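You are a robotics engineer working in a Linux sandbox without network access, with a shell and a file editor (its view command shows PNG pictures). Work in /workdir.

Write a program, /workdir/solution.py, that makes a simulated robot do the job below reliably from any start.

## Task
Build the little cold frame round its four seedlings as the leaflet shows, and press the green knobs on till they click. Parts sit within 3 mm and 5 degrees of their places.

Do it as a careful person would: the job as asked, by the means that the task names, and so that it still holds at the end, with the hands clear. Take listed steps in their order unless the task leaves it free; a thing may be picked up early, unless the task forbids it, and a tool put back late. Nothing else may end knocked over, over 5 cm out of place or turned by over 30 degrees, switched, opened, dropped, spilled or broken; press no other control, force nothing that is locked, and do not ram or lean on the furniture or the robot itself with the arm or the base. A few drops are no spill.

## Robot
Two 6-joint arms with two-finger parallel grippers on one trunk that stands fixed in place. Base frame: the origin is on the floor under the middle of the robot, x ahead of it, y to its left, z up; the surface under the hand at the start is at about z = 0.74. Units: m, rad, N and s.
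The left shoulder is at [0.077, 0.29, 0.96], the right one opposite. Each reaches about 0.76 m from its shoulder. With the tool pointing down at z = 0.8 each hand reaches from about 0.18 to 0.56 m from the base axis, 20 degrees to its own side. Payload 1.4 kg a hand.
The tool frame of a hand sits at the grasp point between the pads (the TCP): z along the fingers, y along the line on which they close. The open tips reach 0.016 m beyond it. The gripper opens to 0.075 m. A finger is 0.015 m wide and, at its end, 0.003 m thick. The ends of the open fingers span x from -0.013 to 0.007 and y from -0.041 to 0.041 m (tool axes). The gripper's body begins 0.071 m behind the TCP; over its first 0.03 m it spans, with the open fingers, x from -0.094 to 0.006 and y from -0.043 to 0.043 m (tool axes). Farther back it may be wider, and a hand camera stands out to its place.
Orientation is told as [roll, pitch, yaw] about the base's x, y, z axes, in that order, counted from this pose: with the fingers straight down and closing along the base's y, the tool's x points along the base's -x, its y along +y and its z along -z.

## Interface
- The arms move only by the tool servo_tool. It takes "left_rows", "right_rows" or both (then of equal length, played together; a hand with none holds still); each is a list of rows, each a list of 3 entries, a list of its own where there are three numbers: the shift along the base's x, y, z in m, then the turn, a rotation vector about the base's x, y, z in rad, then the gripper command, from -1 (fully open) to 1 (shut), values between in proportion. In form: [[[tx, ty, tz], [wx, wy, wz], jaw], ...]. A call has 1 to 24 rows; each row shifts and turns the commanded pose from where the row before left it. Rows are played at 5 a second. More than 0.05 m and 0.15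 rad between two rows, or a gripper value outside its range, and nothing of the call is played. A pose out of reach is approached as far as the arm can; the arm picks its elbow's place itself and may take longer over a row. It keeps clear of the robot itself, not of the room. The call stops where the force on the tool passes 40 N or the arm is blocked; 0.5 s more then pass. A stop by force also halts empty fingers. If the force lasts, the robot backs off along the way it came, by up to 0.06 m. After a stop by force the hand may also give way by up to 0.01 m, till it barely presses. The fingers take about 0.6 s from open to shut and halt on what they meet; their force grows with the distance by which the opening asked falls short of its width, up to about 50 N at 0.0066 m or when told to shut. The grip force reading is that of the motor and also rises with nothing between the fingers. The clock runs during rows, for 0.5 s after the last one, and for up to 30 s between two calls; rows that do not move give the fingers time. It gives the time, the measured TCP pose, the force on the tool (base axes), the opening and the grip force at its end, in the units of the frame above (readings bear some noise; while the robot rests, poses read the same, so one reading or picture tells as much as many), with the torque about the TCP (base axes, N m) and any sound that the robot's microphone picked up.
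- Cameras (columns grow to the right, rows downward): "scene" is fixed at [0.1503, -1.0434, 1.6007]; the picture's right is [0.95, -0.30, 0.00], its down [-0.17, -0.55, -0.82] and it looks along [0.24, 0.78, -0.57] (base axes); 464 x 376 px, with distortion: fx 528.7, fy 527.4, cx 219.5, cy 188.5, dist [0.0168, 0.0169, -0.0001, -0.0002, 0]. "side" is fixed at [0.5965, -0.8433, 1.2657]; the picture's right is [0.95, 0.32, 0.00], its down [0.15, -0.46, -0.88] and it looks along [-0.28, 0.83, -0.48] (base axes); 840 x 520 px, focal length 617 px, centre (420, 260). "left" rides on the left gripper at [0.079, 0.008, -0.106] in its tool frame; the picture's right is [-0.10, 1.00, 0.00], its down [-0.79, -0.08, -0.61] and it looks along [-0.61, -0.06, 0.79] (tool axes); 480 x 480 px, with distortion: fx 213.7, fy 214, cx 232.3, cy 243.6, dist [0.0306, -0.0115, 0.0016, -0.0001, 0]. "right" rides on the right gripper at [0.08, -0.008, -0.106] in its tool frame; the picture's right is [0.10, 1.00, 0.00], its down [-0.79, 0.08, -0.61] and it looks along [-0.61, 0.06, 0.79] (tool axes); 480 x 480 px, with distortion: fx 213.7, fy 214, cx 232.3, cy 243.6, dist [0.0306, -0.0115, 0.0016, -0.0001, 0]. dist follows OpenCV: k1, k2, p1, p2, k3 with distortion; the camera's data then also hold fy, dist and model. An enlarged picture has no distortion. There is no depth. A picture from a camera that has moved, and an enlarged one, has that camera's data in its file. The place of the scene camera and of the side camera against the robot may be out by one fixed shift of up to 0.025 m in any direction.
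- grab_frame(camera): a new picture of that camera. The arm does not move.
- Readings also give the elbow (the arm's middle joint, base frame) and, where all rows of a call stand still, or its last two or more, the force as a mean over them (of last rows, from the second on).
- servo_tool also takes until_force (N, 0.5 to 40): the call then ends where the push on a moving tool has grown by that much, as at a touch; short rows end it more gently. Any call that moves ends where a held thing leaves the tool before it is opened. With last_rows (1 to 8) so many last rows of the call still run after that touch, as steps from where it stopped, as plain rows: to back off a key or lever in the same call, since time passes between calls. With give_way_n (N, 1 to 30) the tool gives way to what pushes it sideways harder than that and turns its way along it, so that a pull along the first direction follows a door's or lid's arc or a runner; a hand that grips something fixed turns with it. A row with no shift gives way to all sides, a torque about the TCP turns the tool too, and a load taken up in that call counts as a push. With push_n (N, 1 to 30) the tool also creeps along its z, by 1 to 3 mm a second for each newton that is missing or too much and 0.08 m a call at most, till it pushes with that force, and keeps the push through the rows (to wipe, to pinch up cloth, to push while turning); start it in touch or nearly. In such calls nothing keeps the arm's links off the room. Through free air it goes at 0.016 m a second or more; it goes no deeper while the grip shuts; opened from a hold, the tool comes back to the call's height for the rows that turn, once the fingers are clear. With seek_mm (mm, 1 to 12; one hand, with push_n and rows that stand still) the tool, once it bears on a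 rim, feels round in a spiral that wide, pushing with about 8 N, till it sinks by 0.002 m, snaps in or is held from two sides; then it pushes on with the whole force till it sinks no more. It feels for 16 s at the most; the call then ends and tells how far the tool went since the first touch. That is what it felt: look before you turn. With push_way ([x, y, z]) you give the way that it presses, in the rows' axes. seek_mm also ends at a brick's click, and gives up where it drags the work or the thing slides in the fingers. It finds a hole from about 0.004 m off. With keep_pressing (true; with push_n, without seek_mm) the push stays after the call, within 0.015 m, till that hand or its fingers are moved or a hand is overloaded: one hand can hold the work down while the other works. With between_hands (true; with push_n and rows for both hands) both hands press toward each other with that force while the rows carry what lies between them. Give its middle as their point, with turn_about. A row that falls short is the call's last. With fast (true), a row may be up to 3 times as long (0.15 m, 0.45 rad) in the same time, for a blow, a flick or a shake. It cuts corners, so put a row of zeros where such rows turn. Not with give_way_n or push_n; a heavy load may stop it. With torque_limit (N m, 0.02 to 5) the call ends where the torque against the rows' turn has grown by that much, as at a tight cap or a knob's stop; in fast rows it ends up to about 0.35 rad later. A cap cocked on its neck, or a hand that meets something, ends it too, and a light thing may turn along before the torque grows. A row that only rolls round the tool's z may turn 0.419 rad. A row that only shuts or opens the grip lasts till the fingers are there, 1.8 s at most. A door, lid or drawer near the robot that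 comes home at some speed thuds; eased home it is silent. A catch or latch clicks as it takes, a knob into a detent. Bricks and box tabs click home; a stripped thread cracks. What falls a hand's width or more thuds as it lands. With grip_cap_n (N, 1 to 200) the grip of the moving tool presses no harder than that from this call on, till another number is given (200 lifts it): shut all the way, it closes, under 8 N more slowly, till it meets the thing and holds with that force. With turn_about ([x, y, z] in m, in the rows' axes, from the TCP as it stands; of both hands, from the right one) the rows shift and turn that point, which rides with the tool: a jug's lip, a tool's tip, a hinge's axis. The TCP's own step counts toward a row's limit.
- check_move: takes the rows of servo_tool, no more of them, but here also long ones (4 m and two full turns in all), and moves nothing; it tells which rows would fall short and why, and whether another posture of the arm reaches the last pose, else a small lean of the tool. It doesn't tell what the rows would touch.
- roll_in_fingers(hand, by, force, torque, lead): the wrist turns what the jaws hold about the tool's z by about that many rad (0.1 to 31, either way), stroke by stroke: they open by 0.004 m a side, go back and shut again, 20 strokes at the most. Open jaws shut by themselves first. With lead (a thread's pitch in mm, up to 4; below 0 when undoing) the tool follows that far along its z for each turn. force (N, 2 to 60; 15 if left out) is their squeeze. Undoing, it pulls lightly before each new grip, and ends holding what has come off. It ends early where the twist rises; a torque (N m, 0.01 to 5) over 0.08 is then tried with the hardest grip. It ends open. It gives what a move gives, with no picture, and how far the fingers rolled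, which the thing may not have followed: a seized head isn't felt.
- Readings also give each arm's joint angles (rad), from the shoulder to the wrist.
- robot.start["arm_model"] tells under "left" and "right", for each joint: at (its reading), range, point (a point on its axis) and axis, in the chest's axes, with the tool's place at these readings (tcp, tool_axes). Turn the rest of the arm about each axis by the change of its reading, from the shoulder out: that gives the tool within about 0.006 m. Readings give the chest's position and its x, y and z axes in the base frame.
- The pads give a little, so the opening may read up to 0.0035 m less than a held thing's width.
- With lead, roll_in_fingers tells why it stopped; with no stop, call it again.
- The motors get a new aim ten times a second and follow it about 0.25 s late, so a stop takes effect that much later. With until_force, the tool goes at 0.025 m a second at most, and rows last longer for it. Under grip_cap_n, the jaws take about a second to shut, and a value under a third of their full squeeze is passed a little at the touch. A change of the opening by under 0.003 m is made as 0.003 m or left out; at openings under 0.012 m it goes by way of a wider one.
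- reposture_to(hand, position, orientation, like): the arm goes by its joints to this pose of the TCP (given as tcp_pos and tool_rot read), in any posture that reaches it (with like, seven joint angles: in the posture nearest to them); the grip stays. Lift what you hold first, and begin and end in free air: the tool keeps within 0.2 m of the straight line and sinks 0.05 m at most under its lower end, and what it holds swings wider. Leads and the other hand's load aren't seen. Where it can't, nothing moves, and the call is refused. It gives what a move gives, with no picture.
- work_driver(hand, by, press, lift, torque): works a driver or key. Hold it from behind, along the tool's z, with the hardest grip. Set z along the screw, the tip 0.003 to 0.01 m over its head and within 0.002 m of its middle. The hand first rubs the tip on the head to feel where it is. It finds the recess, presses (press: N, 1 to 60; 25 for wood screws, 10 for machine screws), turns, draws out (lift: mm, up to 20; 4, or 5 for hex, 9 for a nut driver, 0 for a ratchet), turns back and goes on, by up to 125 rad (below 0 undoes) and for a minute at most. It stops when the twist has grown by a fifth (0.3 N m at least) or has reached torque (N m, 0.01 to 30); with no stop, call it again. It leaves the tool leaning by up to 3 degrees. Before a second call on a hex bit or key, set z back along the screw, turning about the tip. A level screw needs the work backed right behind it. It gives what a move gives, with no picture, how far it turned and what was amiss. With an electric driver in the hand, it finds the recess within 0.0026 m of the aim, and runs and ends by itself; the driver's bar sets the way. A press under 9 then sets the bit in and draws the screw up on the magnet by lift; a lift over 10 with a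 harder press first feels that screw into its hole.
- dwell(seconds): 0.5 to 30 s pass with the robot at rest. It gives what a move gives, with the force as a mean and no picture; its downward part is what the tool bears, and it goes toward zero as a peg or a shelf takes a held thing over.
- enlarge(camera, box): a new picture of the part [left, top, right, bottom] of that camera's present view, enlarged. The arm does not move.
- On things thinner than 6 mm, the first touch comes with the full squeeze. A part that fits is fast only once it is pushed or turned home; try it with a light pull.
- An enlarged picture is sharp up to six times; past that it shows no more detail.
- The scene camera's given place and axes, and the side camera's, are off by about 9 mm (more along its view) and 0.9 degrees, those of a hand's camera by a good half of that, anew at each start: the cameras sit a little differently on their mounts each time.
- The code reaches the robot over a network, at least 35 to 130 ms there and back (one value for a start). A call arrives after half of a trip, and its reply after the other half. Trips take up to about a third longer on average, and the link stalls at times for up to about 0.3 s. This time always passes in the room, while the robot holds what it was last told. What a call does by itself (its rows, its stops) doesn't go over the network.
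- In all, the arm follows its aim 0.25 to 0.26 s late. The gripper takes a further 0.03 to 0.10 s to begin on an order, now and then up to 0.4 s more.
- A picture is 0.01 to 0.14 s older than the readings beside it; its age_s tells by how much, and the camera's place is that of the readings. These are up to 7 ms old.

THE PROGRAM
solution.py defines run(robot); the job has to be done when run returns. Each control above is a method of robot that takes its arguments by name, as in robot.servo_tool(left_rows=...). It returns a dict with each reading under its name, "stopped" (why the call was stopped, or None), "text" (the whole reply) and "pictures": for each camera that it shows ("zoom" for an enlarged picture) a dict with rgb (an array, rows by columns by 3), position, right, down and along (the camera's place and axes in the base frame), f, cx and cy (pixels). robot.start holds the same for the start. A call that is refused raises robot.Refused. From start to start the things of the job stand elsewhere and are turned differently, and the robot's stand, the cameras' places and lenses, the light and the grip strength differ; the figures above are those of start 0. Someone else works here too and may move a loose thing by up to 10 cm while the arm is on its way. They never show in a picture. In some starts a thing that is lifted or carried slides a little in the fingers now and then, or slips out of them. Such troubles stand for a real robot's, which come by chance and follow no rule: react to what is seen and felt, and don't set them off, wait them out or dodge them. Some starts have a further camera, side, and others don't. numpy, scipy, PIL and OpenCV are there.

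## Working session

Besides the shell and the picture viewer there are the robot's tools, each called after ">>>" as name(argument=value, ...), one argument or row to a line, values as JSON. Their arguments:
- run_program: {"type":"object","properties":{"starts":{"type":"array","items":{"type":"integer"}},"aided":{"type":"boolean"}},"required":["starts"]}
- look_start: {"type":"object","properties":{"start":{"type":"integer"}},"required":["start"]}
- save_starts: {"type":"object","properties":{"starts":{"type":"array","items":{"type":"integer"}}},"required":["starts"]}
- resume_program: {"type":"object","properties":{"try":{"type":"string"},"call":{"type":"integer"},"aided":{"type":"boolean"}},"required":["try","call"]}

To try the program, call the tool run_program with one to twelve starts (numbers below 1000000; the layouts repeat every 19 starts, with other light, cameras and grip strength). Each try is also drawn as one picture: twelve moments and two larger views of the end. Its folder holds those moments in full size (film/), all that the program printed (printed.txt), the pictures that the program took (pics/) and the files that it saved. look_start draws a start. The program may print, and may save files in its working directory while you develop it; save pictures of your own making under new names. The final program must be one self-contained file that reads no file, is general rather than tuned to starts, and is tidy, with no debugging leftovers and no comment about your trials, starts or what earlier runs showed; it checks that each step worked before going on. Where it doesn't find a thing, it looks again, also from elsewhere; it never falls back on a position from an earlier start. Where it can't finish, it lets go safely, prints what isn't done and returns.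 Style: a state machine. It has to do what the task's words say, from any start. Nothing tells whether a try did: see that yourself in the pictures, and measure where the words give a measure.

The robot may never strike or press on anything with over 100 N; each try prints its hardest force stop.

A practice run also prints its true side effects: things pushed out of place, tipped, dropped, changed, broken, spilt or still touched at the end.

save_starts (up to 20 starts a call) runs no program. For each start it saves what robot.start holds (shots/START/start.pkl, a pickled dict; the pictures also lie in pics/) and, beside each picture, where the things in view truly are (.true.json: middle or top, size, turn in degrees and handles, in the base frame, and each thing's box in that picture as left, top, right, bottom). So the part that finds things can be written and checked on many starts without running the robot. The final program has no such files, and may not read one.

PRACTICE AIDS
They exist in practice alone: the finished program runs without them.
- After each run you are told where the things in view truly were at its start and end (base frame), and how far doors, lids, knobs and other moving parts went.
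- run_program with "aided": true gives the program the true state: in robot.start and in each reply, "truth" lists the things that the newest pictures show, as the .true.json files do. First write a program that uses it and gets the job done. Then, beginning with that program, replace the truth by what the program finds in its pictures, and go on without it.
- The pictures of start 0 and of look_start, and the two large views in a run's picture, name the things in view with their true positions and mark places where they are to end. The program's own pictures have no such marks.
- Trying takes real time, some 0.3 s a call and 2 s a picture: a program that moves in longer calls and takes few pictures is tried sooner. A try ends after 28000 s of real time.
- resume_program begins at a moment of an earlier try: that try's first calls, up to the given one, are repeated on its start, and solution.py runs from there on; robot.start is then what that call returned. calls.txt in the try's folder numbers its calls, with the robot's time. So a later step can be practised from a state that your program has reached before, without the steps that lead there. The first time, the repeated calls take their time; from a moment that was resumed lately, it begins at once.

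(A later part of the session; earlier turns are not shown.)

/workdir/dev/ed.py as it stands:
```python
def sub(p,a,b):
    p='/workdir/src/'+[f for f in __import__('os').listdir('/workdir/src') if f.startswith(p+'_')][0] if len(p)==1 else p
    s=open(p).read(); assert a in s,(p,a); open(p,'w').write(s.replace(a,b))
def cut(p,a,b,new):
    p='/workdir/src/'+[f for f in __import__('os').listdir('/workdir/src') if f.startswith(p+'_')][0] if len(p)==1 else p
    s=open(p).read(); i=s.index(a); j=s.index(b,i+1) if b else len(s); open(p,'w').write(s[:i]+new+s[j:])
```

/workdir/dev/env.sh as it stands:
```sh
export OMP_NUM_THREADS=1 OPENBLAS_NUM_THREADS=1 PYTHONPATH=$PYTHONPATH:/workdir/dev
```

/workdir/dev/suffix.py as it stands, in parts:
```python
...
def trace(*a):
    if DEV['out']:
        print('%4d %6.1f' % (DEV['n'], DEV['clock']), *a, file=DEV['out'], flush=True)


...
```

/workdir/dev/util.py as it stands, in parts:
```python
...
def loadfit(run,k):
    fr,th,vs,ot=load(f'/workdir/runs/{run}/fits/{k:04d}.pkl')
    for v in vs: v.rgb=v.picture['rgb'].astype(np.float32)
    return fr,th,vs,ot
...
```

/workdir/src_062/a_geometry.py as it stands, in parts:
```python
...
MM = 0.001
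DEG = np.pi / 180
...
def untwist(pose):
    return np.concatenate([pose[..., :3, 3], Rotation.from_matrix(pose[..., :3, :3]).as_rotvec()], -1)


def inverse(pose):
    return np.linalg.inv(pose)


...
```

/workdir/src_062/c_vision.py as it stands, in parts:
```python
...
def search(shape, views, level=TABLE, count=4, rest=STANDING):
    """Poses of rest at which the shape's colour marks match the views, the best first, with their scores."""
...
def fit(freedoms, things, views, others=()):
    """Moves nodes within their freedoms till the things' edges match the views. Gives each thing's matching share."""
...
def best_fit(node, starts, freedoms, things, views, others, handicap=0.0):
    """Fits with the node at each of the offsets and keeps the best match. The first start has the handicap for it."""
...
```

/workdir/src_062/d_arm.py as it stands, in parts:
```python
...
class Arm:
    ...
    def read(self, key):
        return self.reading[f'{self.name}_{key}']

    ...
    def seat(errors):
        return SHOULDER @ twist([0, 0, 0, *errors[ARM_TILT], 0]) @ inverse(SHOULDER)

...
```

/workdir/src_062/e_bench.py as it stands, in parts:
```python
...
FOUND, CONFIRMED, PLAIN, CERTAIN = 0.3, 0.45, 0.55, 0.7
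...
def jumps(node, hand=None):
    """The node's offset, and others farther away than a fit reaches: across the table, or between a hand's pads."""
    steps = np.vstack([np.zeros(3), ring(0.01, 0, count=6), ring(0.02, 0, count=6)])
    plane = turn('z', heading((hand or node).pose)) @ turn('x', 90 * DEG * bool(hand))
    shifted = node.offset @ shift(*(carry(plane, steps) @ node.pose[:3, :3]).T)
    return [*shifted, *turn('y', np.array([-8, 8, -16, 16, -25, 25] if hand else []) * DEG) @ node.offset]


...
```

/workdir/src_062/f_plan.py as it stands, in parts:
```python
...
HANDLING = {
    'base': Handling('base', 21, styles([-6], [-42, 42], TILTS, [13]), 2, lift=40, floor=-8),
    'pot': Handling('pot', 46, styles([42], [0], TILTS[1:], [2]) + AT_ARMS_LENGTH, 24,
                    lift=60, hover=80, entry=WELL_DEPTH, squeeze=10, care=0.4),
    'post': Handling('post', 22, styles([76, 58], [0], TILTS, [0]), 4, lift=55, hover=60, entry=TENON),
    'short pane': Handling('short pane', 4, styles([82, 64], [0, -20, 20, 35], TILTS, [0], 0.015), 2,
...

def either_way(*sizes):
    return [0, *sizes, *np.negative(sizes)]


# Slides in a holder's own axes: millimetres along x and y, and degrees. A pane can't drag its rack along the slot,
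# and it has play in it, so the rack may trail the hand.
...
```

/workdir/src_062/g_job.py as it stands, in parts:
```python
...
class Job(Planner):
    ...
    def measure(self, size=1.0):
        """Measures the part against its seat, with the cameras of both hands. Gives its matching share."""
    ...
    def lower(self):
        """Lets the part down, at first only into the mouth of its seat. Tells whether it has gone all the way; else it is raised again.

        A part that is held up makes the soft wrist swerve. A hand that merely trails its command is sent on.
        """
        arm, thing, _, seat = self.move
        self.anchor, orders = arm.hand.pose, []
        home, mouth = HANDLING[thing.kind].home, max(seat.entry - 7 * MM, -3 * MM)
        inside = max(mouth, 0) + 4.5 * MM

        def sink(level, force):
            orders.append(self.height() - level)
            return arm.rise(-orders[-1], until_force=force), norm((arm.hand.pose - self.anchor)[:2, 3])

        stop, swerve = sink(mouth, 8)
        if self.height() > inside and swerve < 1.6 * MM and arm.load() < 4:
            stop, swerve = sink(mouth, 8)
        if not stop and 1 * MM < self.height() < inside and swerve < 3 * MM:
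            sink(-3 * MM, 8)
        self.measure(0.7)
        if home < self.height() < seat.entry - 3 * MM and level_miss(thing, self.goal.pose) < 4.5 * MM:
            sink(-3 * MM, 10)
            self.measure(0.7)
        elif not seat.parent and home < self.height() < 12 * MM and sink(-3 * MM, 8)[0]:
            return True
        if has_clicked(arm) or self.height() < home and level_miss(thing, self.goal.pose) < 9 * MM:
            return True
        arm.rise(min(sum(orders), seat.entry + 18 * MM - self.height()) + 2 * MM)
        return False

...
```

View /workdir/view/a.png

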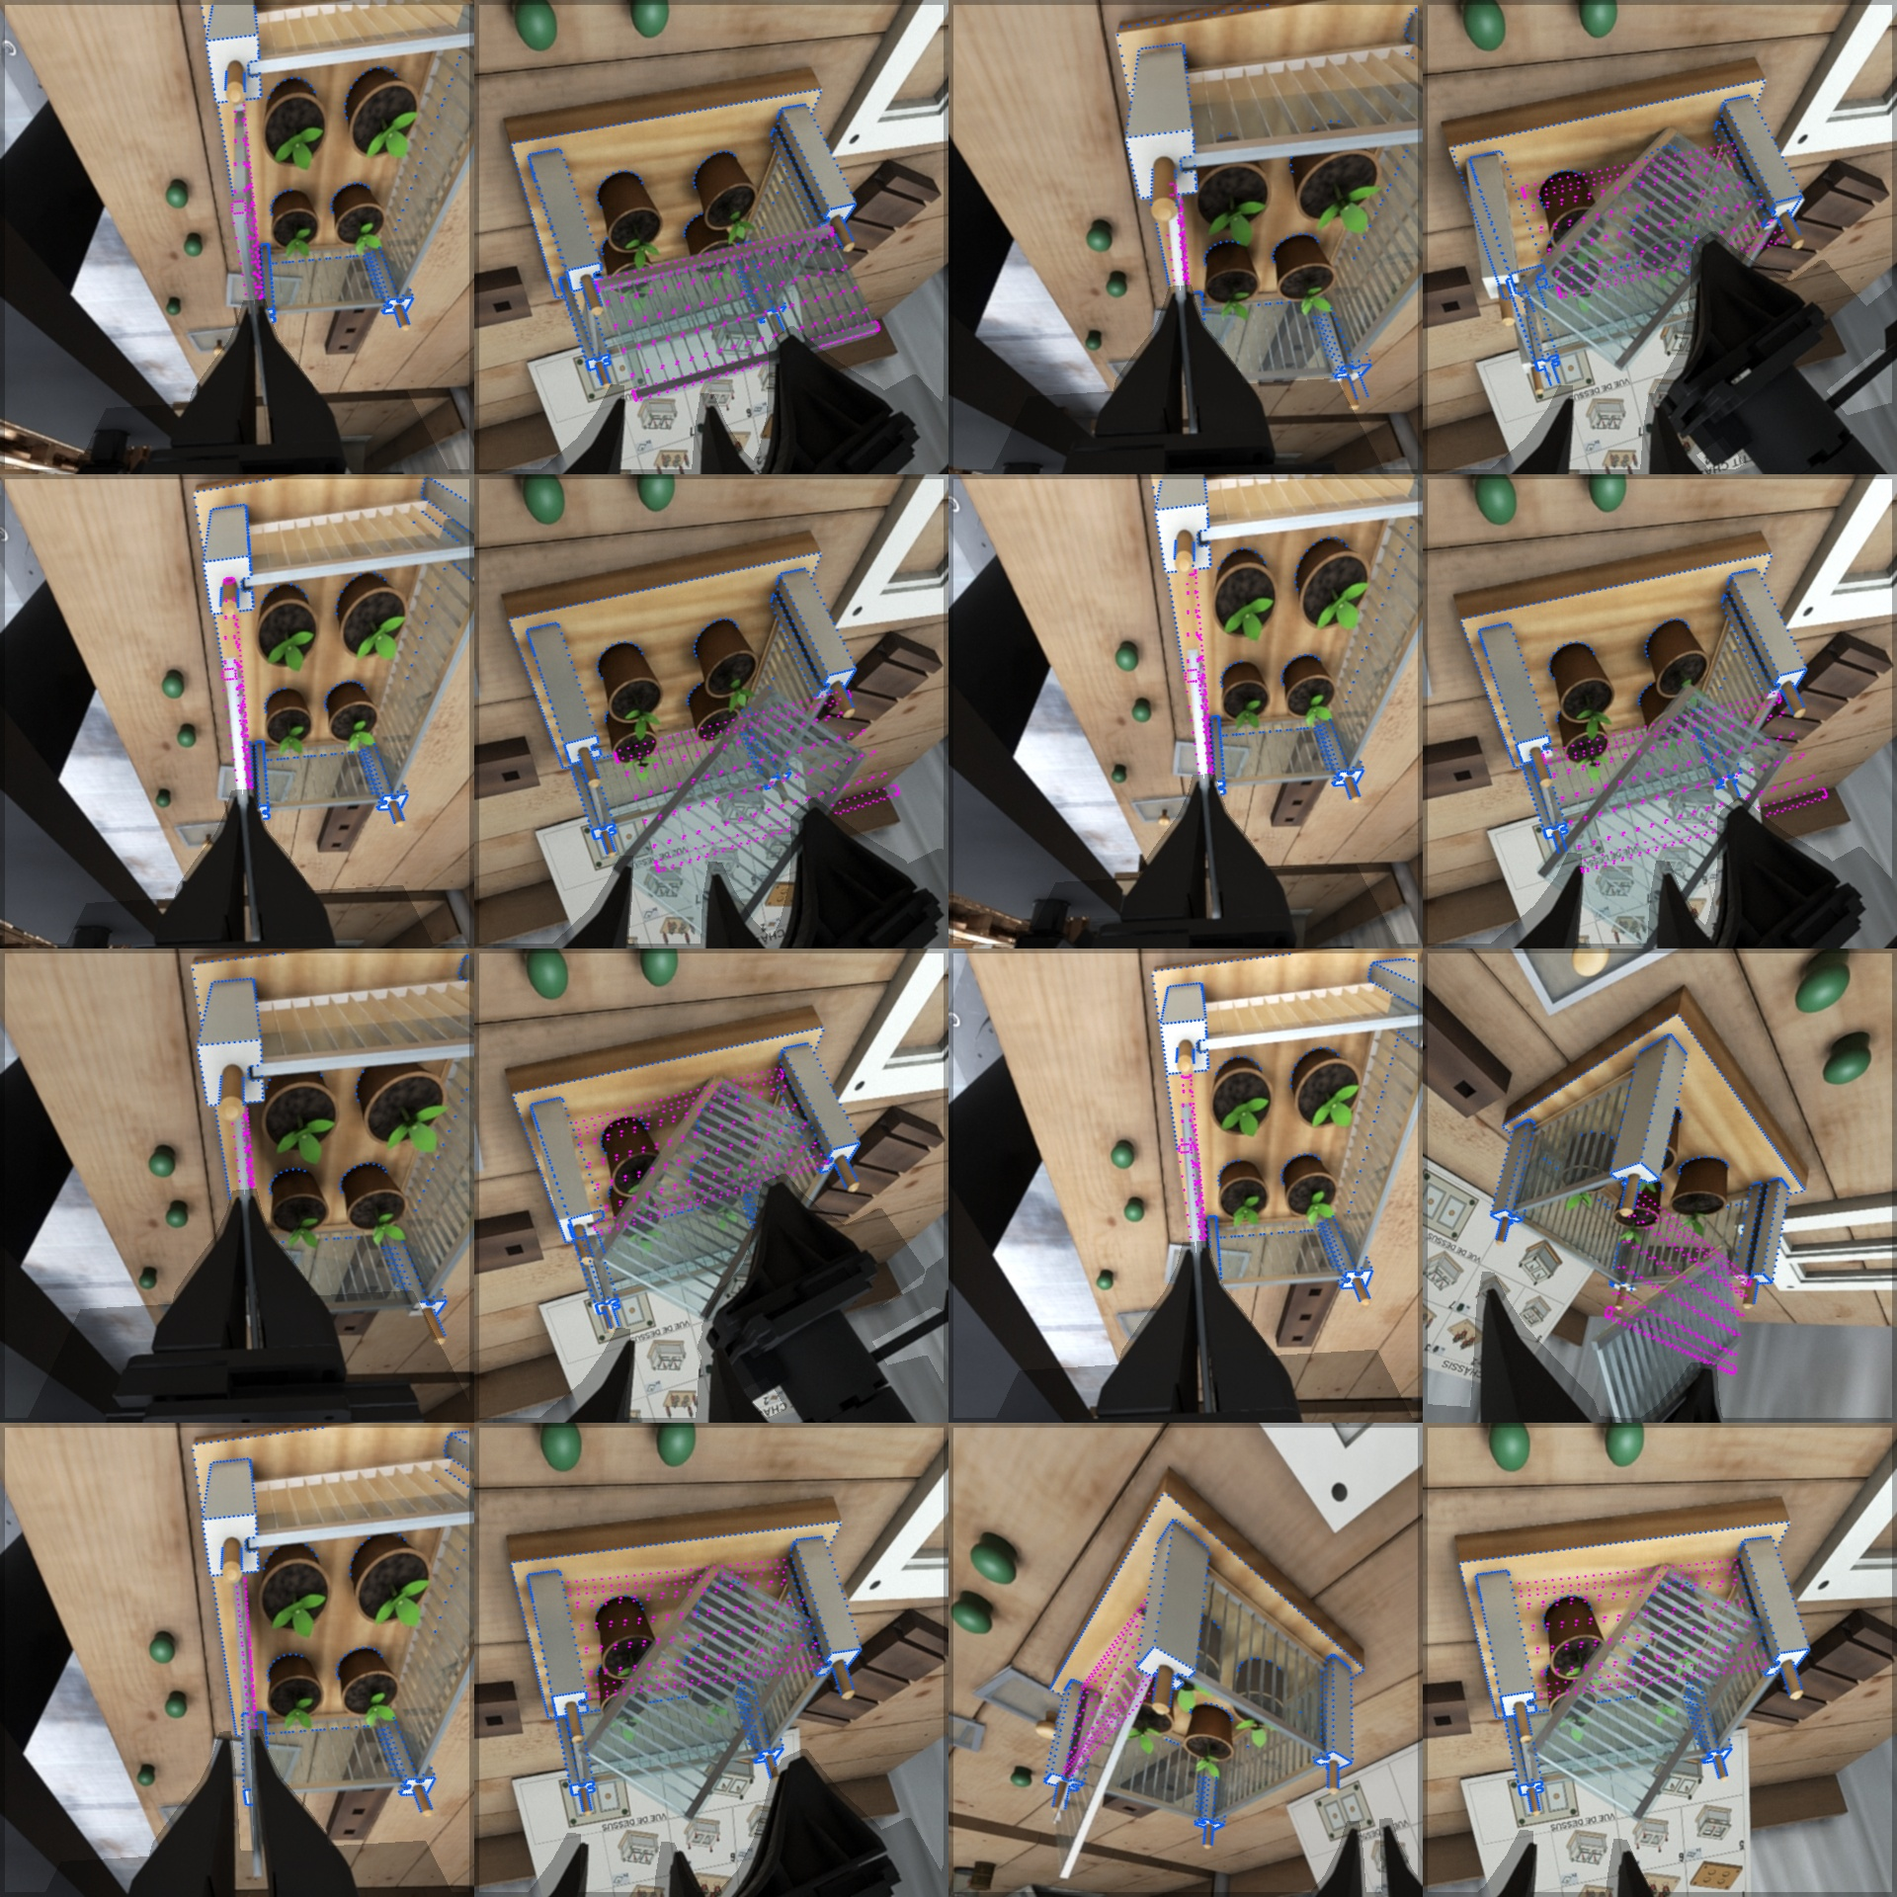

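```bash
cd /workdir/dev; . ./env.sh; cat > sh.py <<'E'
import glob,re,collections,numpy as np
d=collections.defaultdict(list)
for f in sorted(glob.glob('/workdir/runs/0[56]*/trace.txt')):
    st=None; last=None; lines=open(f).read().split('\n')
    for i,l in enumerate(lines):
        if 'STATE' in l: st=l.split()[3]
        m=re.search(r'(fit|JUMP) \d+ measure ([a-z ]+) \[([\d.]+)',l)
        if m and st=='insert' and 'JUMP' not in lines[i+1]: d[m[2]].append((float(m[3]),f.split('/')[3][-3:]+':'+l.split()[0]))
for k,v in d.items():
    s=np.array([a for a,b in v if not b.startswith('147')]); print(k,len(s),np.percentile(s,[0,.5,2,10,50,90]).round(2),sorted(x for x in v if not x[1].startswith('147'))[:8])
E
python sh.py; grep -n "def best_fit" -A22 ../src/c_vision.py; grep -n "^def fit" -A62 ../src/c_vision.py
```

```text
pot 498 [0.47 0.56 0.59 0.64 0.71 0.81] [(0.47, '130:163'), (0.54, '142:225'), (0.56, '124:155'), (0.56, '137:213'), (0.56, 't99:210'), (0.58, '143:231'), (0.58, '146:216'), (0.58, '148:175')]
post 649 [0.69 0.7  0.72 0.75 0.81 0.86] [(0.69, '130:413'), (0.69, '149:266'), (0.69, '149:298'), (0.7, '149:358'), (0.71, '149:320'), (0.71, '149:371'), (0.71, '149:414'), (0.71, '154:272')]
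short pane 378 [0.5  0.53 0.55 0.57 0.65 0.7 ] [(0.5, '142:479'), (0.53, '150:647'), (0.53, 't99:496'), (0.54, '130:489'), (0.54, '142:485'), (0.54, '150:605'), (0.54, '150:657'), (0.54, '150:661')]
long pane 393 [0.53 0.54 0.55 0.59 0.65 0.7 ] [(0.53, '131:599'), (0.53, '142:525'), (0.54, '131:603'), (0.54, '142:517'), (0.54, '142:521'), (0.54, '142:596'), (0.55, '133:541'), (0.55, '133:559')]
frame 148 [0.74 0.76 0.77 0.79 0.86 0.91] [(0.74, '149:576'), (0.77, '149:594'), (0.77, '150:776'), (0.77, '150:780'), (0.77, '150:786'), (0.78, '131:658'), (0.78, '149:570'), (0.78, '149:588')]
knob 675 [0.41 0.47 0.49 0.56 0.65 0.73] [(0.41, '131:718'), (0.45, '130:803'), (0.46, '150:844'), (0.47, '130:800'), (0.47, '151:702'), (0.47, '152:91'), (0.47, '154:84'), (0.47, '157:168')]
lid 230 [0.54 0.56 0.57 0.6  0.67 0.74] [(0.54, '156:810'), (0.56, '151:1018'), (0.56, 't99:860'), (0.57, '124:950'), (0.57, '130:864'), (0.57, '150:1010'), (0.57, 't99:850'), (0.57, 't99:856')]
248:def best_fit(node, starts, freedoms, things, views, others, handicap=0.0):
249-    """Fits with the node at each of the offsets and keeps the best match. The first start has the handicap for it."""
250-    known, trials = {other: other.offset for other in [node, *freedoms]}, []
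251-    for start in starts:
252-        for other, offset in {**known, node: start}.items():
253-            other.offset = offset
254-        shares = fit(freedoms, things, views, others)
255-        moved = shares[[thing.rides_on(node) for thing in things]]
256-        trials.append((moved[0] + moved[1:].max(initial=0) - handicap * bool(trials), shares, [other.offset for other in known]))
257-    _, shares, offsets = max(trials, key=lambda trial: trial[0])
258-    for other, offset in zip(known, offsets):
259-        other.offset = offset
260-    return shares
261-
262-
263-def groove_signs(post, view, others):
264-    """For each side of the post: above 0 where the view shows a dark groove, below 0 where it shows none."""
265-    signs, eye = np.zeros(4), view.pose[:3, 3]
266-    for side, (spots, axis) in itertools.product(range(4), ((grid([11], [0], range(15, 90, 10)), 0),
267-                                                             (grid((8, 9, 10), [0], [POST_HEIGHT]), 2))):
268-        pose = post.pose @ turn('z', side * 90 * DEG)
269-        points = carry(pose, np.vstack([spots + (0, y, 0) for y in (0, -7, 7)]) * MM)
270-        rays, pixels = unit(eye - points), view.project(points)[0]
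222:def fit(freedoms, things, views, others=()):
223-    """Moves nodes within their freedoms till the things' edges match the views. Gives each thing's matching share."""
224-    owners = np.repeat(range(len(freedoms)), [freedom.shape[1] for freedom in freedoms.values()])
225-    amounts, random = np.zeros(len(owners)), np.random.default_rng(0)
226-    for boldness, count in ((1.0, 100), (0.2, 20), (0.0, 1)):
227-        seen = [(thing, view, visible_edges(thing, view, others)) for thing in things for view in views]
228-        probes = [Probe(*sighting) for sighting in seen if len(sighting[2]) >= 8]
229-        if not probes:
230-            return np.zeros(len(things))
231-        jacobian = np.block([[probe.jacobian(node) @ freedom for node, freedom in freedoms.items()] for probe in probes])
232-        sizes = np.array([len(probe.pixels) for probe in probes])
233-        doubt = min(boldness * np.percentile(norm(jacobian), 80), 25.0)
234-        offsets, strengths = [np.vstack(part) for part in zip(*[probe.scan(int(2.5 * doubt) + 4) for probe in probes])]
235-        trust, step = np.repeat(20 / np.maximum(sizes, 60), sizes), 0 * amounts
236-        widths = np.geomspace(max(doubt / 4, 1.0), 1.0 if boldness else 0.7, 3)
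237-        for owner in range(len(freedoms) if boldness else 1):
238-            steps = np.where(owners == owner, random.normal(0, 1.1 * boldness, (count, len(owners))), step)
239-            steps[0] = step
240-            step, support = attract(jacobian, trust, offsets, strengths, amounts, steps, widths)
241-        for owner, (node, freedom) in enumerate(freedoms.items()):
242-            node.offset = node.offset @ twist(freedom @ step[owners == owner])
243-        amounts += step
244-    sampled = np.repeat([things.index(probe.thing) for probe in probes], sizes)
245-    return np.bincount(sampled, support, len(things)) / np.bincount(sampled, None, len(things)).clip(40, None)
246-
247-
248-def best_fit(node, starts, freedoms, things, views, others, handicap=0.0):
249-    """Fits with the node at each of the offsets and keeps the best match. The first start has the handicap for it."""
250-    known, trials = {other: other.offset for other in [node, *freedoms]}, []
251-    for start in starts:
252-        for other, offset in {**known, node: start}.items():
253-            other.offset = offset
254-        shares = fit(freedoms, things, views, others)
255-        moved = shares[[thing.rides_on(node) for thing in things]]
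256-        trials.append((moved[0] + moved[1:].max(initial=0) - handicap * bool(trials), shares, [other.offset for other in known]))
257-    _, shares, offsets = max(trials, key=lambda trial: trial[0])
258-    for other, offset in zip(known, offsets):
259-        other.offset = offset
260-    return shares
261-
262-
263-def groove_signs(post, view, others):
264-    """For each side of the post: above 0 where the view shows a dark groove, below 0 where it shows none."""
265-    signs, eye = np.zeros(4), view.pose[:3, 3]
266-    for side, (spots, axis) in itertools.product(range(4), ((grid([11], [0], range(15, 90, 10)), 0),
267-                                                             (grid((8, 9, 10), [0], [POST_HEIGHT]), 2))):
268-        pose = post.pose @ turn('z', side * 90 * DEG)
269-        points = carry(pose, np.vstack([spots + (0, y, 0) for y in (0, -7, 7)]) * MM)
270-        rays, pixels = unit(eye - points), view.project(points)[0]
271-        shown = (rays @ pose[:3, axis] > 0.3) & (lookup(view.clear, pixels) > 0.5)
272-        for other in others:
273-            shown &= ~other.hides(points + 0.003 * rays, eye)
274-        shown = shown.reshape(3, -1).all(0)
275-        middle, *flanks = np.log(lookup(view.rgb, pixels).sum(1) + 10).reshape(3, -1)
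276-        if shown.sum() > 1:
277-            signs[side] += np.clip(np.median((np.min(flanks, 0) - middle)[shown]) / 0.3 - 1, -1, 1)
278-    return signs
```

```bash
cd /workdir/dev; . ./env.sh; awk '$1>=96 && $1<=160' ../runs/062_start157/trace.txt | grep -v find_again | cut -c1-175 | head -60;  awk '$1>=672 && $1<=720' ../runs/062_start157/trace.txt | grep -v find_again | cut -c1-195 | head -40
```

```text
  97  141.1   fit 23 sight knob [0.79] hand 1.8/0.6 knob 0.3/0.2
  98  144.8     r 4 rows {'until_force': 12} at [306.1, -34.8, 768.0] F [-0.3, 0.0, 0.7] w 37.9 g 0.0  
  99  145.6     r 1 rows {'until_force': 12} at [305.5, -36.0, 766.4] F [-0.2, 0.2, 0.7] w 37.9 g 0.1  
 100  145.6   fit 24 sight knob [0.56] hand 1.3/0.5 knob 0.2/0.0
 101  146.7     r 1 rows {'grip_cap_n': 200} at [305.5, -36.3, 765.9] F [-0.5, -1.2, -0.3] w 19.7 g 57.7  
 102  148.1 STATE carry
 103  148.1   fit 25 carry knob [0.65] knob 1.0/0.7
 104  150.4 STATE insert
 105  150.4   fit 26 measure knob [0.73] knob 1.7/1.6
 105  150.4       off [-0.2   1.91 68.62] [-1.94 -0.05 -0.04] miss 1.9
 106  152.2     r 4 rows {'until_force': 10} at [391.5, -367.4, 815.4] F [0.0, 0.0, 0.4] w 0.0 g 44.4 stopped in row 3 (right hand): the held thing left the tool; the commande
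 106  152.2 TROUBLE the knob is not where it should be
 106  152.2 STATE recover
 107  152.9     r 1 rows {} at [391.6, -367.5, 815.8] F [0.6, 0.9, 0.3] w 0.0 g 44.3  
 107  152.9 STATE release
 108  153.9     r 1 rows {} at [391.6, -367.4, 815.8] F [0.0, 0.4, 0.1] w 28.1 g 0.1  
 109  155.1 STATE verify
 110  155.1   fit 27 measure knob [0.01] hand 0.8/0.1 knob 0.3/0.1
 110  155.1       off [0. 0. 0.] [0. 0. 0.] miss 0.0
 112  157.5   fit 28 measure knob [0.01] hand 0.1/0.0 knob 0.1/0.1
 112  157.5       off [0. 0. 0.] [0. 0. 0.] miss 0.0
 114  159.3   fit 29 measure knob [0.09] hand 3.6/0.4 knob 1.6/0.7
 114  159.3       off [0. 0. 0.] [0. 0. 0.] miss 0.0
 114  159.3 TROUBLE the knob is not where it should be
 114  159.3 STATE recover
 115  160.2     r 1 rows {} at [335.2, -350.7, 850.5] F [-0.3, 0.8, -0.7] w 28.1 g 0.1  
 116  161.2     r 1 rows {} at [335.2, -350.7, 851.0] F [-0.4, 0.8, -0.2] w 37.9 g 0.1  
 117  162.3 STATE choose mem 321
 117  162.3 STATE survey
 143  201.9   fit 33 check_rack post rack [0.99] post  3.7/1.0
 143  201.9   fit 34 check_rack post rack [0.99] post  0.0/0.0
 143  201.9   fit 35 check_rack post [0.94] post 0.1/0.3
 143  201.9   fit 36 check_rack post [0.97] post 0.1/0.1
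 143  201.9   fit 37 check_rack post [0.96] post 0.1/0.2
 143  201.9   fit 38 check_rack post [0.93] post 0.4/0.2
 145  204.5   fit 39 check_rack pane rack [0.64] pane  2.7/0.8
 145  204.5   fit 40 check_rack pane rack [0.64] pane  0.0/0.0
 145  204.5   fit 41 check_rack short pane [0.5] short 0.4/0.6
 145  204.5   fit 42 check_rack short pane [0.48] short 0.4/0.3
 145  204.5   fit 43 check_rack long pane [0.54] long  0.2/0.1
 145  204.5   fit 44 check_rack long pane [0.53] long  0.2/0.2
 145  204.5   green [ 410. -440.  755.] 1.64
 149  208.9   green [ 410. -440.  755.] 5.20
 149  208.9   JUMP 45 examine knob [0.8] 81.0/45.0 [ 410.8  -438.27  737.45] [0.01 0.   1.  ]
 149  208.9   fit 46 examine knob [0.8] hand 0.2/0.1 hand 0.3/0.1 knob 0.2/0.3
 149  208.9   seek knob True [ 410.77 -438.27  740.  ] lean 0 False
 149  208.9 STATE choose mem 325
 149  208.9 STATE grasp left knob [610.92 -20.57 740.  ] to [450. 150. 740.] tilt 40
 151  222.0   fit 47 sight knob [0.67] hand 2.1/0.5 knob 5.3/0.1
 152  226.4     l 4 rows {'until_force': 12} at [618.1, -37.3, 780.5] F [-2.9, 1.8, 0.1] w 37.9 g 0.1  
 153  227.2     l 1 rows {'until_force': 12} at [617.1, -36.9, 779.4] F [1.1, -1.5, 2.3] w 37.9 g 0.1  
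 154  228.0     l 1 rows {'until_force': 12} at [618.3, -38.0, 781.7] F [-1.8, 1.6, 1.1] w 37.9 g 0.0  
 155  228.8     l 1 rows {'until_force': 12} at [617.1, -37.2, 780.4] F [2.8, -2.4, 0.0] w 37.9 g 0.1  
 156  228.8   fit 48 sight knob [0.53] hand 1.8/0.5 knob 0.8/0.0
 157  229.8     l 1 rows {'until_force': 12} at [613.7, -37.7, 785.7] F [3.1, -2.0, -1.0] w 37.9 g 0.1  
 158  229.8   fit 49 sight knob [0.61] hand 1.8/0.2 knob 0.6/0.0
 159  230.9     l 1 rows {'grip_cap_n': 200} at [614.1, -37.3, 785.2] F [0.2, -0.2, 0.2] w 20.2 g 58.0  
 160  232.3 STATE carry
 672  758.5     l 1 rows {'until_force': 12} at [266.7, 41.0, 770.2] F [-0.2, 1.6, 0.1] w 38.2 g 0.0  
 673  759.4     l 1 rows {'until_force': 12} at [268.6, 40.2, 770.6] F [-0.4, 0.0, 0.3] w 38.2 g 0.1  
 674  759.4   fit 189 sight knob [0.48] hand 1.1/0.3 knob 1.5/0.0
 675  760.2     l 1 rows {'until_force': 12} at [268.8, 43.9, 770.0] F [1.0, -0.9, -1.1] w 38.2 g 0.0  
 676  761.0     l 1 rows {'until_force': 12} at [267.3, 44.4, 770.3] F [1.1, -0.9, -1.1] w 38.2 g 0.1  
 677  761.8     l 1 rows {'until_force': 12} at [268.5, 44.8, 770.5] F [0.5, -0.5, -0.2] w 38.2 g 0.1  
 678  762.6     l 1 rows {'until_force': 12} at [267.8, 45.0, 770.6] F [0.1, -1.0, -1.2] w 38.2 g 0.1  
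 679  762.6   fit 190 sight knob [0.5] hand 1.4/0.4 knob 0.7/0.0
 680  763.6     l 1 rows {'until_force': 12} at [270.0, 42.0, 772.6] F [-0.1, 0.7, -0.2] w 38.2 g 0.0  
 681  764.4     l 1 rows {'until_force': 12} at [268.5, 43.3, 772.6] F [0.8, -0.8, -0.1] w 38.2 g 0.2  
 682  764.4   fit 191 sight knob [0.48] hand 0.9/0.3 knob 0.4/0.0
 683  765.5     l 1 rows {'grip_cap_n': 200} at [268.4, 43.4, 772.8] F [0.5, 0.5, 0.4] w 19.9 g 58.0  
 684  767.2     l 4 rows {} at [269.2, 45.7, 843.9] F [0.0, -0.3, -1.0] w 0.0 g 43.2 stopped in row 4 (left hand): the held thing left the tool; the commanded p 
 684  767.2 TROUBLE the lift of the knob was stopped: stopped in row 4 (left hand): the held thing left the tool; the commanded pose is now the measured one
 684  767.2 STATE recover
 685  768.0     l 1 rows {} at [269.1, 45.8, 843.7] F [0.2, 0.3, -1.5] w 0.0 g 43.2  [('heard', 'thud, thud')]
 686  769.2     l 1 rows {} at [269.1, 45.8, 843.6] F [0.0, -0.2, 0.1] w 37.9 g 0.1  
 687  770.3 STATE choose mem 409
 687  770.3 STATE survey
 716  811.7   green [425. 115. 875.] 0.03
 716  811.7   green [430. 145. 880.] 0.02
 716  811.7   green [400.  30. 805.] 0.01
 716  811.7   seek knob False [271.02  61.23 738.72] lean 0 False
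 716  811.7 TROUBLE a knob is not to be found
 716  811.7 STATE recover
 716  811.7 STATE choose mem 409
 716  811.7 STATE survey
```

```bash
cd /workdir/dev; . ./env.sh; cat util.py; python - <<'E'
from ed import *
sub('e',"np.array([-8, 8, -16, 16, -25, 25] if hand else []) * DEG","np.array(either_way(8, 16, 25, 34, 43)[1:] if hand else []) * DEG")
sub('f','''def either_way(*sizes):
    return [0, *sizes, *np.negative(sizes)]


''','')
sub('g','''        A part that is held up makes the soft wrist swerve. A hand that merely trails its command is sent on.
''','''        A part that is held up makes the soft wrist swerve, but a pane turns between the pads instead, so it is looked at.
        A hand that merely trails its command is sent on.
''')
sub('g','''        home, mouth = HANDLING[thing.kind].home, max(seat.entry - 7 * MM, -3 * MM)
        inside = max(mouth, 0) + 4.5 * MM
''','''        home, deep = HANDLING[thing.kind].home, seat.entry > 0.05
        mouth, inside = max(seat.entry - (11 if deep else 7) * MM, -3 * MM), max(seat.entry - 2.5 * MM, 4.5 * MM)
''')
sub('g','''            stop, swerve = sink(mouth, 8)
        if not stop''','''            stop, swerve = sink(mouth, 8)
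        if deep:
            self.measure(0.7)
        if not stop''')
E
cat ../src/a_geometry.py
```

```text
import sys,time,glob,pickle; sys.path.insert(0,'/workdir/src')
import importlib,os
_last=sorted(glob.glob('/workdir/src/[a-z]_*.py'))[-1]
globals().update({k:v for k,v in vars(importlib.import_module(os.path.basename(_last)[:-3])).items() if not k.startswith('__')})
from mont import mont
import truth
exec(open('/workdir/dev/suffix.py').read())
def log(run):
    f=open(glob.glob(f'/workdir/runs/{run}')[0]+'/log.pkl','rb'); L=[]
    while True:
        try: L.append(pickle.load(f))
        except EOFError: return L
def data(run): return pickle.load(open(glob.glob(f'/workdir/runs/{run}')[0]+'/data.pkl','rb'))
def loadfit(run,k):
    fr,th,vs,ot=load(f'/workdir/runs/{run}/fits/{k:04d}.pkl')
    for v in vs: v.rgb=v.picture['rgb'].astype(np.float32)
    return fr,th,vs,ot
def crop(view,points,size=620,things=(),others=(),pad=8):
    p=view.project(np.array(points))[0]; c=(p.min(0)+p.max(0))/2; h=np.ptp(p,axis=0).max()/2+pad; s=size/(2*h)
    M=np.array([[s,0,(h-c[0])*s],[0,s,(h-c[1])*s]]); im=cv2.warpAffine(view.picture['rgb'],M,(size,size),flags=cv2.INTER_CUBIC)
    for k,t in enumerate(things):
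        e=visible_edges(t,view,others)
        for q in view.project(carry(t.pose,e[:,:3]))[0]:
            cv2.circle(im,tuple(np.clip((M@np.r_[q,1])*8,-1e5,1e5).astype(int)),8,(255,0,255) if k==0 else (0,90,255),-1,cv2.LINE_AA,3)
    return im
def rectify(view,pose,xr,zr,y=0,res=8):
    X,Z=np.meshgrid(np.arange(xr[0],xr[1],1/res),np.arange(zr[1],zr[0],-1/res))
    p=view.project(carry(pose,np.stack([X,0*X+y,Z],-1).reshape(-1,3)*MM))[0].reshape(X.shape+(2,)).astype(np.float32)
    im=cv2.remap(view.picture['rgb'],p,None,cv2.INTER_CUBIC)
    for x in range(int(xr[0])//10*10,int(xr[1]),10): cv2.line(im,(int((x-xr[0])*res),0),(int((x-xr[0])*res),14),(255,0,0)); cv2.putText(im,str(x),(int((x-xr[0])*res),26),0,.4,(255,0,0))
    for z in range(int(zr[0])//10*10,int(zr[1]),10): cv2.line(im,(0,int((zr[1]-z)*res)),(14,int((zr[1]-z)*res)),(255,0,0)); cv2.putText(im,str(z),(14,int((zr[1]-z)*res)),0,.4,(255,0,0))
    return im
def loadjob(run,n):
    name,n,job=load(f'/workdir/runs/{run}/snaps/{n}.pkl')
    for a in job.arms:
        if not hasattr(a,'first_joints'): a.errors[GIVE]-=USUAL_GIVE
        e,a.errors=a.errors,0*a.errors; a.postures=a.sample_postures(); a.errors=e; a.hand.__dict__.setdefault('doubt', Hand(a.hand.pose, a.joints[2]).doubt)
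    job.__dict__.setdefault('ways_home',{})
    return job
def say(m): return m and '%s %s g%.0f -> %s L%.0f'%(m.arm.name,m.thing.kind,180-lean(m.grasp)/DEG,(m.seat.pose[:3,3]*1000).round(),lean(m.seat.pose)/DEG)
def picture(run,call):
    calls=[int(l.split()[0]) for l in open(f'/workdir/runs/{run}/calls.txt') if 'enlarge' in l]
    p=sorted(p for p in glob.glob(f'/workdir/runs/{run}/pics/*.png') if '/000_' not in p)[calls.index(call)]
    d=json.load(open(p[:-3]+'json')); d['rgb']=cv2.imread(p)[...,::-1].copy(); return d
import collections
import itertools

import cv2
import numpy as np
from scipy.optimize import least_squares
from scipy.sparse.csgraph import dijkstra
from scipy.spatial import ConvexHull
from scipy.spatial.transform import Rotation

# ----------------------------------------------------------------------------
# Poses: 4 x 4 matrices, single or stacked. Lengths are in metres.
# ----------------------------------------------------------------------------

MM = 0.001
DEG = np.pi / 180
TABLE = 0.74


def shift(x=0.0, y=0.0, z=0.0):
    offset = np.stack(np.broadcast_arrays(x, y, z), -1)
    pose = np.tile(np.eye(4), offset.shape[:-1] + (1, 1))
    pose[..., :3, 3] = offset
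    return pose


def turn(axis, angle):
    i, j = {'x': (1, 2), 'y': (2, 0), 'z': (0, 1)}[axis]
    pose = np.tile(np.eye(4), np.shape(angle) + (1, 1))
    pose[..., i, i] = pose[..., j, j] = np.cos(angle)
    pose[..., j, i] = np.sin(angle)
    pose[..., i, j] = -np.sin(angle)
    return pose


def twist(step):
    """The pose that six numbers give: a shift and a rotation vector."""
    step = np.array(step, float)
    pose = shift(step[..., 0], step[..., 1], step[..., 2])
    pose[..., :3, :3] = Rotation.from_rotvec(step[..., 3:]).as_matrix()
    return pose


def untwist(pose):
    return np.concatenate([pose[..., :3, 3], Rotation.from_matrix(pose[..., :3, :3]).as_rotvec()], -1)


def inverse(pose):
    return np.linalg.inv(pose)


def carry(pose, points):
    return points @ np.swapaxes(pose[..., :3, :3], -1, -2) + pose[..., None, :3, 3]


def step_between(start, end):
    """Shift and rotation vector, both in the world's axes, from one pose to another."""
    step = untwist(end @ inverse(start))
    step[..., :3] = end[..., :3, 3] - start[..., :3, 3]
    return step


def stepped(pose, step):
    moved = twist(step)
    moved[..., :3, :3] = moved[..., :3, :3] @ pose[..., :3, :3]
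    moved[..., :3, 3] += pose[..., :3, 3]
    return moved


def norm(vectors):
    return np.linalg.norm(vectors, axis=-1)


def unit(vectors):
    return vectors / (norm(vectors)[..., None] + 1e-12)


def heading(pose):
    return np.arctan2(pose[..., 1, 0], pose[..., 0, 0])


def lean(pose):
    return np.arccos(np.clip(pose[..., 2, 2], -1, 1))


def upright(pose, height):
    return shift(pose[0, 3], pose[1, 3], height) @ turn('z', heading(pose))


def grid(*axes):
    return np.array(list(itertools.product(*axes)), float)
```

```bash
cd /workdir/dev; . ./env.sh; cat >> ../src/a_geometry.py <<'E'


def either_way(*sizes):
    return [0, *sizes, *np.negative(sizes)]
E
cat > t2.py <<'E'
from util import *
for k in (215,216,217,232,239):
    fr,th,vs,ot=loadfit('062_start147',k)
    t=th[0]; b=t.offset.copy()
    s0=fit(fr,th,vs,ot); s=best_fit(t,jumps(t,t.parent),fr,th,vs,ot,max(.04,CONFIRMED-s0[0]))
    print(k,s0[0],s, untwist(t.offset@inverse(b))*[1000,1000,1000,57,57,57])
E
python t2.py; for s in 151 154; do grep -n "TROUBLE" ../runs/062_start$s/trace.txt; done
```

```text
215 0.2784391604846376 [0.61 0.61 0.28 0.22 0.38 0.48] [  1.21   0.12   1.31   0.44 -35.     0.25]
216 0.27396048403852935 [0.56 0.82 0.82 0.56 0.76 0.8 ] [  3.67  -0.11   3.3    0.23 -35.56   0.38]
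217 0.2918708547568934 [0.58 0.79 0.84 0.59 0.76 0.83] [  3.6    0.02   2.97   0.15 -35.37   0.14]
232 0.27636707094035773 [0.28 0.76 0.3  0.31 0.39 0.69] [-0.37 -0.21  2.45  0.02 -3.52  0.63]
239 0.25032975790569656 [0.25 0.81 0.81 0.64 0.73 0.79] [-1.72 -0.16 -1.21  0.1  -4.26 -0.1 ]
716: 723  830.0 TROUBLE the knob does not go in
771: 797  943.5 TROUBLE the knob is not where it should be
784: 828  989.8 TROUBLE a knob is not to be found
300: 313  353.3 TROUBLE the left arm was stopped on its way: stopped in row 9 (left hand): the held thing left the tool; the commanded pose is now the measured one
810: 821  889.0 TROUBLE the knob is not where it should be
846: 879  978.5 TROUBLE the left arm was stopped on its way: stopped in row 11 (left hand): the held thing left the tool; the commanded pose is now the measured one
980:1025 1145.2 TROUBLE the knob does not go in
```

```bash
cd /workdir/dev; . ./env.sh; awk '$1>=684 && $1<=735' ../runs/062_start151/trace.txt | grep -v find_again | cut -c1-165 | sed 's/{.until_force.: \([0-9]*\)}/u\1/' | grep -v "u10"; awk '$1>=760 && $1<=870' ../runs/062_start151/trace.txt | grep -v "find_again\|until_force\| off " | cut -c1-165 | head -50
```

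```text
 685  799.3   fit 186 measure knob [0.63 0.85 0.76 0.   0.   0.   0.   0.49] frame 1.0/0.0 hand 1.3/0.4 hand 2.0/0.2 knob 0.8/0.4
 685  799.3       off [-0.93  3.17 36.57] [ 0.23 -0.21  0.03] miss 3.3
 689  805.7   fit 187 measure knob [0.67 0.81 0.78 0.   0.   0.   0.   0.52] frame 1.2/0.1 hand 1.3/0.2 hand 0.9/0.1 knob 0.2/0.5
 689  805.7       off [-0.01  1.41 17.09] [ 0.1  0.4 -0. ] miss 1.4
 695  809.4   fit 188 measure knob [0.56 0.82 0.76 0.   0.   0.   0.   0.49] frame 0.3/0.0 hand 0.3/0.4 hand 0.2/0.0 knob 0.8/0.3
 695  809.4       off [-1.08 -0.6  13.19] [-0.31 -0.32  0.02] miss 1.2
 696  810.9     l 1 rows u8 at [528.3, 93.7, 901.4] F [1.1, -0.4, 3.5] w 19.9 g 58.5  
 697  812.1     l 1 rows u8 at [533.0, 92.7, 900.3] F [-1.7, 0.9, 1.2] w 19.9 g 57.8 stopped in row 1 (left hand): the force on the tool changed by a
 699  812.1   fit 189 measure knob [0.6  0.69 0.63 0.   0.   0.   0.   0.45] frame 2.1/0.3 hand 1.8/0.2 hand 1.6/0.3 knob 1.9/7.3
 699  812.1       off [ 2.69 -1.18  8.46] [ 0.63  3.84 -0.32] miss 2.9
 702  813.7   fit 190 measure knob [0.47 0.61 0.54 0.   0.   0.   0.   0.44] frame 0.8/0.0 hand 1.2/0.3 hand 1.9/0.6 knob 4.0/0.6
 702  813.7       off [12.78 -4.24  3.03] [ 0.12  3.12 -0.55] miss 13.5
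 705  815.0   fit 191 measure knob [0.53 0.15 0.44 0.   0.   0.   0.   0.09] frame 4.6/0.3 hand 1.0/1.2 hand 1.7/1.0 knob 3.1/6.2
 705  815.0   JUMP 192 measure knob [0.71 0.18 0.42 0.   0.   0.   0.   0.11] 3.8/5.0 [530.35  89.22 889.64] [ 0.29 -0.08  0.95]
 705  815.0       off [-3.83 -2.63 19.62] [ 4.67 16.96  0.39] miss 4.6
 711  822.9   fit 193 measure knob [0.73 0.77 0.65 0.   0.   0.   0.   0.42] frame 4.5/0.1 hand 1.9/0.4 hand 1.9/0.5 knob 0.6/0.6
 711  822.9       off [-1.73  4.6  15.73] [ 0.58 -0.18 -0.76] miss 4.9
 716  825.8   fit 194 measure knob [0.74 0.76 0.71 0.   0.   0.   0.   0.44] frame 0.9/0.0 hand 1.0/0.4 hand 1.0/0.1 knob 0.4/0.2
 716  825.8       off [-0.33  0.2  15.37] [ 0.06 -0.03  0.08] miss 0.4
 717  827.4     l 1 rows u8 at [529.3, 95.0, 897.3] F [-0.3, 1.2, 0.7] w 19.8 g 57.8  
 718  828.8     l 1 rows u8 at [535.2, 93.7, 897.1] F [-3.5, 1.8, 2.6] w 19.8 g 58.1 stopped in row 1 (left hand): the force on the tool changed by a
 720  828.8   fit 195 measure knob [0.63 0.63 0.59 0.   0.   0.   0.   0.43] frame 3.2/0.4 hand 1.3/0.4 hand 2.6/1.0 knob 2.6/0.7
 720  828.8       off [ 7.67 -2.32  8.38] [-1.49 -3.06  0.04] miss 8.0
 723  830.0   fit 196 measure knob [0.66 0.77 0.76 0.   0.   0.   0.   0.47] frame 3.1/0.4 hand 0.8/0.6 hand 3.0/1.2 knob 4.8/7.6
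 723  830.0       off [ 4.98 -1.64 28.45] [1.08 6.37 0.6 ] miss 5.2
 723  830.0 TROUBLE the knob does not go in
 723  830.0 STATE recover
 724  834.5     l 1 rows {} at [534.1, 93.8, 917.2] F [-1.0, -0.4, -0.8] w 19.8 g 57.6  
 728  844.3     l 2 rows u6 at [420.7, -84.9, 762.7] F [-0.5, -0.3, 0.4] w 19.8 g 58.3 stopped in row 2 (left hand): the force on the tool changed by
 729  845.3     l 1 rows {} at [420.4, -85.8, 763.1] F [0.2, 0.9, 0.4] w 37.8 g 0.1  
 730  846.6 STATE choose mem 646
 730  846.6 STATE survey
 760  902.2   fit 202 sight knob [0.67] hand 2.0/0.1 knob 4.7/0.1
 765  908.8   fit 203 sight knob [0.56] hand 1.0/0.4 knob 0.7/0.0
 766  909.9     l 1 rows {'grip_cap_n': 200} at [419.9, -84.7, 764.7] F [-0.3, 0.5, 0.0] w 19.9 g 58.0  
 767  911.4 STATE carry
 768  911.4   fit 204 carry knob [0.52] knob 0.3/0.8
 770  917.4 STATE insert
 772  917.4   fit 205 measure knob [0.68 0.77 0.69 0.   0.   0.   0.   0.72] frame 1.5/0.0 hand 0.8/0.7 hand 0.7/0.3 knob 0.4/2.1
 778  925.2   fit 206 measure knob [0.68 0.77 0.77 0.   0.   0.   0.   0.71] frame 0.3/0.0 hand 1.0/0.5 hand 0.2/0.0 knob 0.3/0.9
 782  927.6   fit 207 measure knob [0.68 0.79 0.84 0.   0.   0.   0.   0.66] frame 0.4/0.0 hand 1.1/0.5 hand 0.5/0.2 knob 0.4/2.8
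 782  927.6 STATE press
 783  929.4     l 3 rows {} at [531.3, 94.9, 893.5] F [-2.9, 1.2, 1.6] w 19.9 g 57.9  
 784  930.8     l 4 rows {} at [530.8, 95.7, 891.8] F [1.0, -1.7, 10.7] w 19.9 g 57.9  
 785  932.0     l 3 rows {} at [530.2, 95.2, 890.6] F [0.5, -0.1, 15.1] w 19.9 g 58.1  
 786  933.2     l 3 rows {} at [530.7, 95.8, 889.2] F [-1.9, 0.8, 15.5] w 19.9 g 58.2  [('heard', 'snap')]
 787  934.6     l 4 rows {} at [530.0, 95.1, 891.9] F [1.7, -1.2, 6.6] w 19.9 g 58.1  
 788  935.9     l 3 rows {} at [531.0, 95.8, 893.3] F [-3.3, 0.8, -2.6] w 19.9 g 58.0  
 788  935.9 STATE release
 789  936.9     l 1 rows {} at [529.1, 96.5, 890.8] F [1.5, -2.2, 0.7] w 27.9 g 0.0  
 790  938.0 STATE verify
 792  938.0   fit 208 measure knob [0.69 0.76 0.74 0.   0.   0.   0.   0.7 ] frame 0.6/0.0 hand 1.1/0.5 hand 0.2/0.2 knob 0.9/0.1
 792  938.0 STATE choose mem 646
 792  938.0 STATE grasp left knob [587.58 249.5  740.  ] to [360. 243. 870.] tilt 30
 794  941.0   fit 209 sight knob [0.13] hand 1.1/0.6 knob 3.7/0.1
 797  943.5   fit 210 sight knob [0.17] hand 2.8/0.4 hand 2.2/0.4 knob 3.6/0.1
 797  943.5 TROUBLE the knob is not where it should be
 797  943.5 STATE recover
 798  945.5     l 1 rows {} at [582.4, 256.8, 830.3] F [-0.2, 0.2, 0.7] w 37.9 g 0.0  
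 799  946.3     l 1 rows {} at [582.4, 256.8, 830.3] F [-0.4, 0.2, 0.4] w 37.9 g 0.1  
 800  947.5 STATE choose mem 646
 800  947.5 STATE survey
 828  989.8   green [560. 225. 805.] 0.28
 828  989.8   green [430. 215. 785.] 0.00
 828  989.8   green [480. 225. 755.] 0.00
 828  989.8   seek knob False [587.58 249.5  740.  ] lean 0 False
 828  989.8 TROUBLE a knob is not to be found
 828  989.8 STATE recover
 828  989.8 STATE choose mem 646
 828  989.8 STATE survey
 858 1032.6   green [570. 200. 765.] 0.89
 862 1043.7   green [575. 195. 755.] 4.85
 862 1043.7   JUMP 217 examine knob [0.8] 56.3/60.7 [574.38 193.58 733.97] [ 0.01 -0.    1.  ]
 862 1043.7   fit 218 examine knob [0.8] hand 0.0/0.0 hand 0.0/0.0 knob 0.2/0.8
 862 1043.7   seek knob True [574.32 193.73 740.  ] lean 0 False
 862 1043.7 STATE choose mem 646
 862 1043.7 STATE grasp left knob [574.32 193.73 740.  ] to None tilt 24
 864 1055.9   fit 219 sight knob [0.89] hand 3.0/2.4 knob 5.8/0.3
 869 1062.5   fit 220 sight knob [0.73] hand 2.8/0.5 knob 1.9/0.0
```

```bash
cd /workdir/dev; . ./env.sh; awk '$1>=1005 && $1<=1035' ../runs/062_start154/trace.txt | grep -v find_again | cut -c1-165 | sed 's/{.until_force.: \([0-9]*\)}/u\1/' | grep -v "u10"; grep "STATE grasp" ../runs/062_start154/trace.txt | tail -14
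```

```text
1007 1135.2   fit 260 measure knob [0.56 0.69 0.67 0.   0.   0.   0.69 0.   0.  ] frame 0.1/0.0 hand 1.2/0.3 hand 0.1/0.0 knob 0.2/0.9
1007 1135.2       off [ 0.72 -1.06 17.52] [-1.18 -0.42  0.12] miss 1.3
1013 1138.7   fit 261 measure knob [0.65 0.72 0.7  0.   0.   0.   0.71 0.   0.  ] frame 0.3/0.0 hand 2.1/0.5 hand 0.1/0.0 knob 0.1/0.4
1013 1138.7       off [-4.58 -0.27 12.58] [-0.32 -0.1  -0.25] miss 4.6
1019 1142.2   fit 262 measure knob [0.65 0.72 0.7  0.   0.   0.   0.71 0.   0.  ] frame 0.2/0.1 hand 4.5/0.7 hand 0.1/0.0 knob 0.2/0.8
1019 1142.2       off [-5.03  2.51 12.06] [ 0.84  0.65 -0.2 ] miss 5.6
1020 1143.9     l 1 rows u8 at [413.8, -82.3, 905.9] F [0.1, -1.5, 9.0] w 19.9 g 57.2  
1022 1143.9   fit 263 measure knob [0.59 0.62 0.72 0.   0.   0.   0.71 0.   0.  ] frame 0.6/0.1 hand 2.3/0.6 hand 0.1/0.1 knob 0.3/1.2
1022 1143.9       off [-4.62  2.33 12.09] [-0.56 -1.13 -0.17] miss 5.2
1025 1145.2   fit 264 measure knob [0.62 0.75 0.7  0.   0.   0.   0.71 0.   0.  ] frame 0.9/0.0 hand 1.6/0.3 hand 0.4/0.1 knob 0.1/1.1
1025 1145.2       off [-3.64  2.69 15.11] [0.72 0.4  0.16] miss 4.5
1025 1145.2 TROUBLE the knob does not go in
1025 1145.2 STATE recover
1026 1150.5     l 1 rows {} at [414.6, -83.4, 910.9] F [-2.4, 1.2, -0.8] w 19.9 g 57.1  
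1027 1151.3 STATE carry
1028 1151.3   fit 265 carry knob [0.66] knob 1.3/3.0
1029 1154.1 STATE insert
1030 1154.1   fit 266 measure knob [0.76] knob 0.1/1.0
1030 1154.1       off [-5.76  1.69 74.64] [ 0.54 -0.84 -0.12] miss 6.0
1035 1160.2   fit 267 measure knob [0.66] knob 1.4/0.4
1035 1160.2       off [-0.49 -0.81 -0.11] [-0.06  0.62 -0.13] miss 1.0
 517  578.0 STATE grasp left long pane [497.72 323.08 745.1 ] to [417.  12. 762.] tilt 20
 613  664.4 STATE grasp left long pane [536.25 335.37 745.22] to [288.  14. 762.] tilt 10
 646  698.8 STATE grasp left frame [272.11 296.38 740.  ] to [352.  14. 854.] tilt 0
 679  729.6 STATE grasp left knob [510.77  59.52 738.89] to [286. -80. 870.] tilt 20
 719  772.5 STATE grasp left knob [530.58 114.54 740.  ] to [419. 108. 870.] tilt 20
 760  810.3 STATE grasp left knob [570.53 149.82 739.12] to [289. 110. 870.] tilt 20
 804  867.1 STATE grasp right knob [450.25 -84.91 749.11] to None tilt 76
 857  944.0 STATE grasp left knob [486.15 -77.28 765.  ] to [300. 378. 756.] tilt 148
 918 1032.1 STATE grasp left knob [587.98 209.92 749.1 ] to [330. 198. 749.] tilt 50
 942 1066.4 STATE grasp left knob [330.1  197.45 748.44] to [510. 210. 740.] tilt 50
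 962 1095.3 STATE grasp left knob [510.04 209.75 739.83] to [418. -82. 870.] tilt 20
1076 1210.0 STATE grasp left knob [510.25 209.05 738.34] to [417. -82. 870.] tilt 40
1108 1245.5 STATE grasp right lid [ 277.76 -185.58  740.  ] to [354.  58. 864.] tilt 30
1140 1284.3 STATE grasp right lid [ 284.32 -313.18  740.  ] to [353. -31. 864.] tilt 20
```

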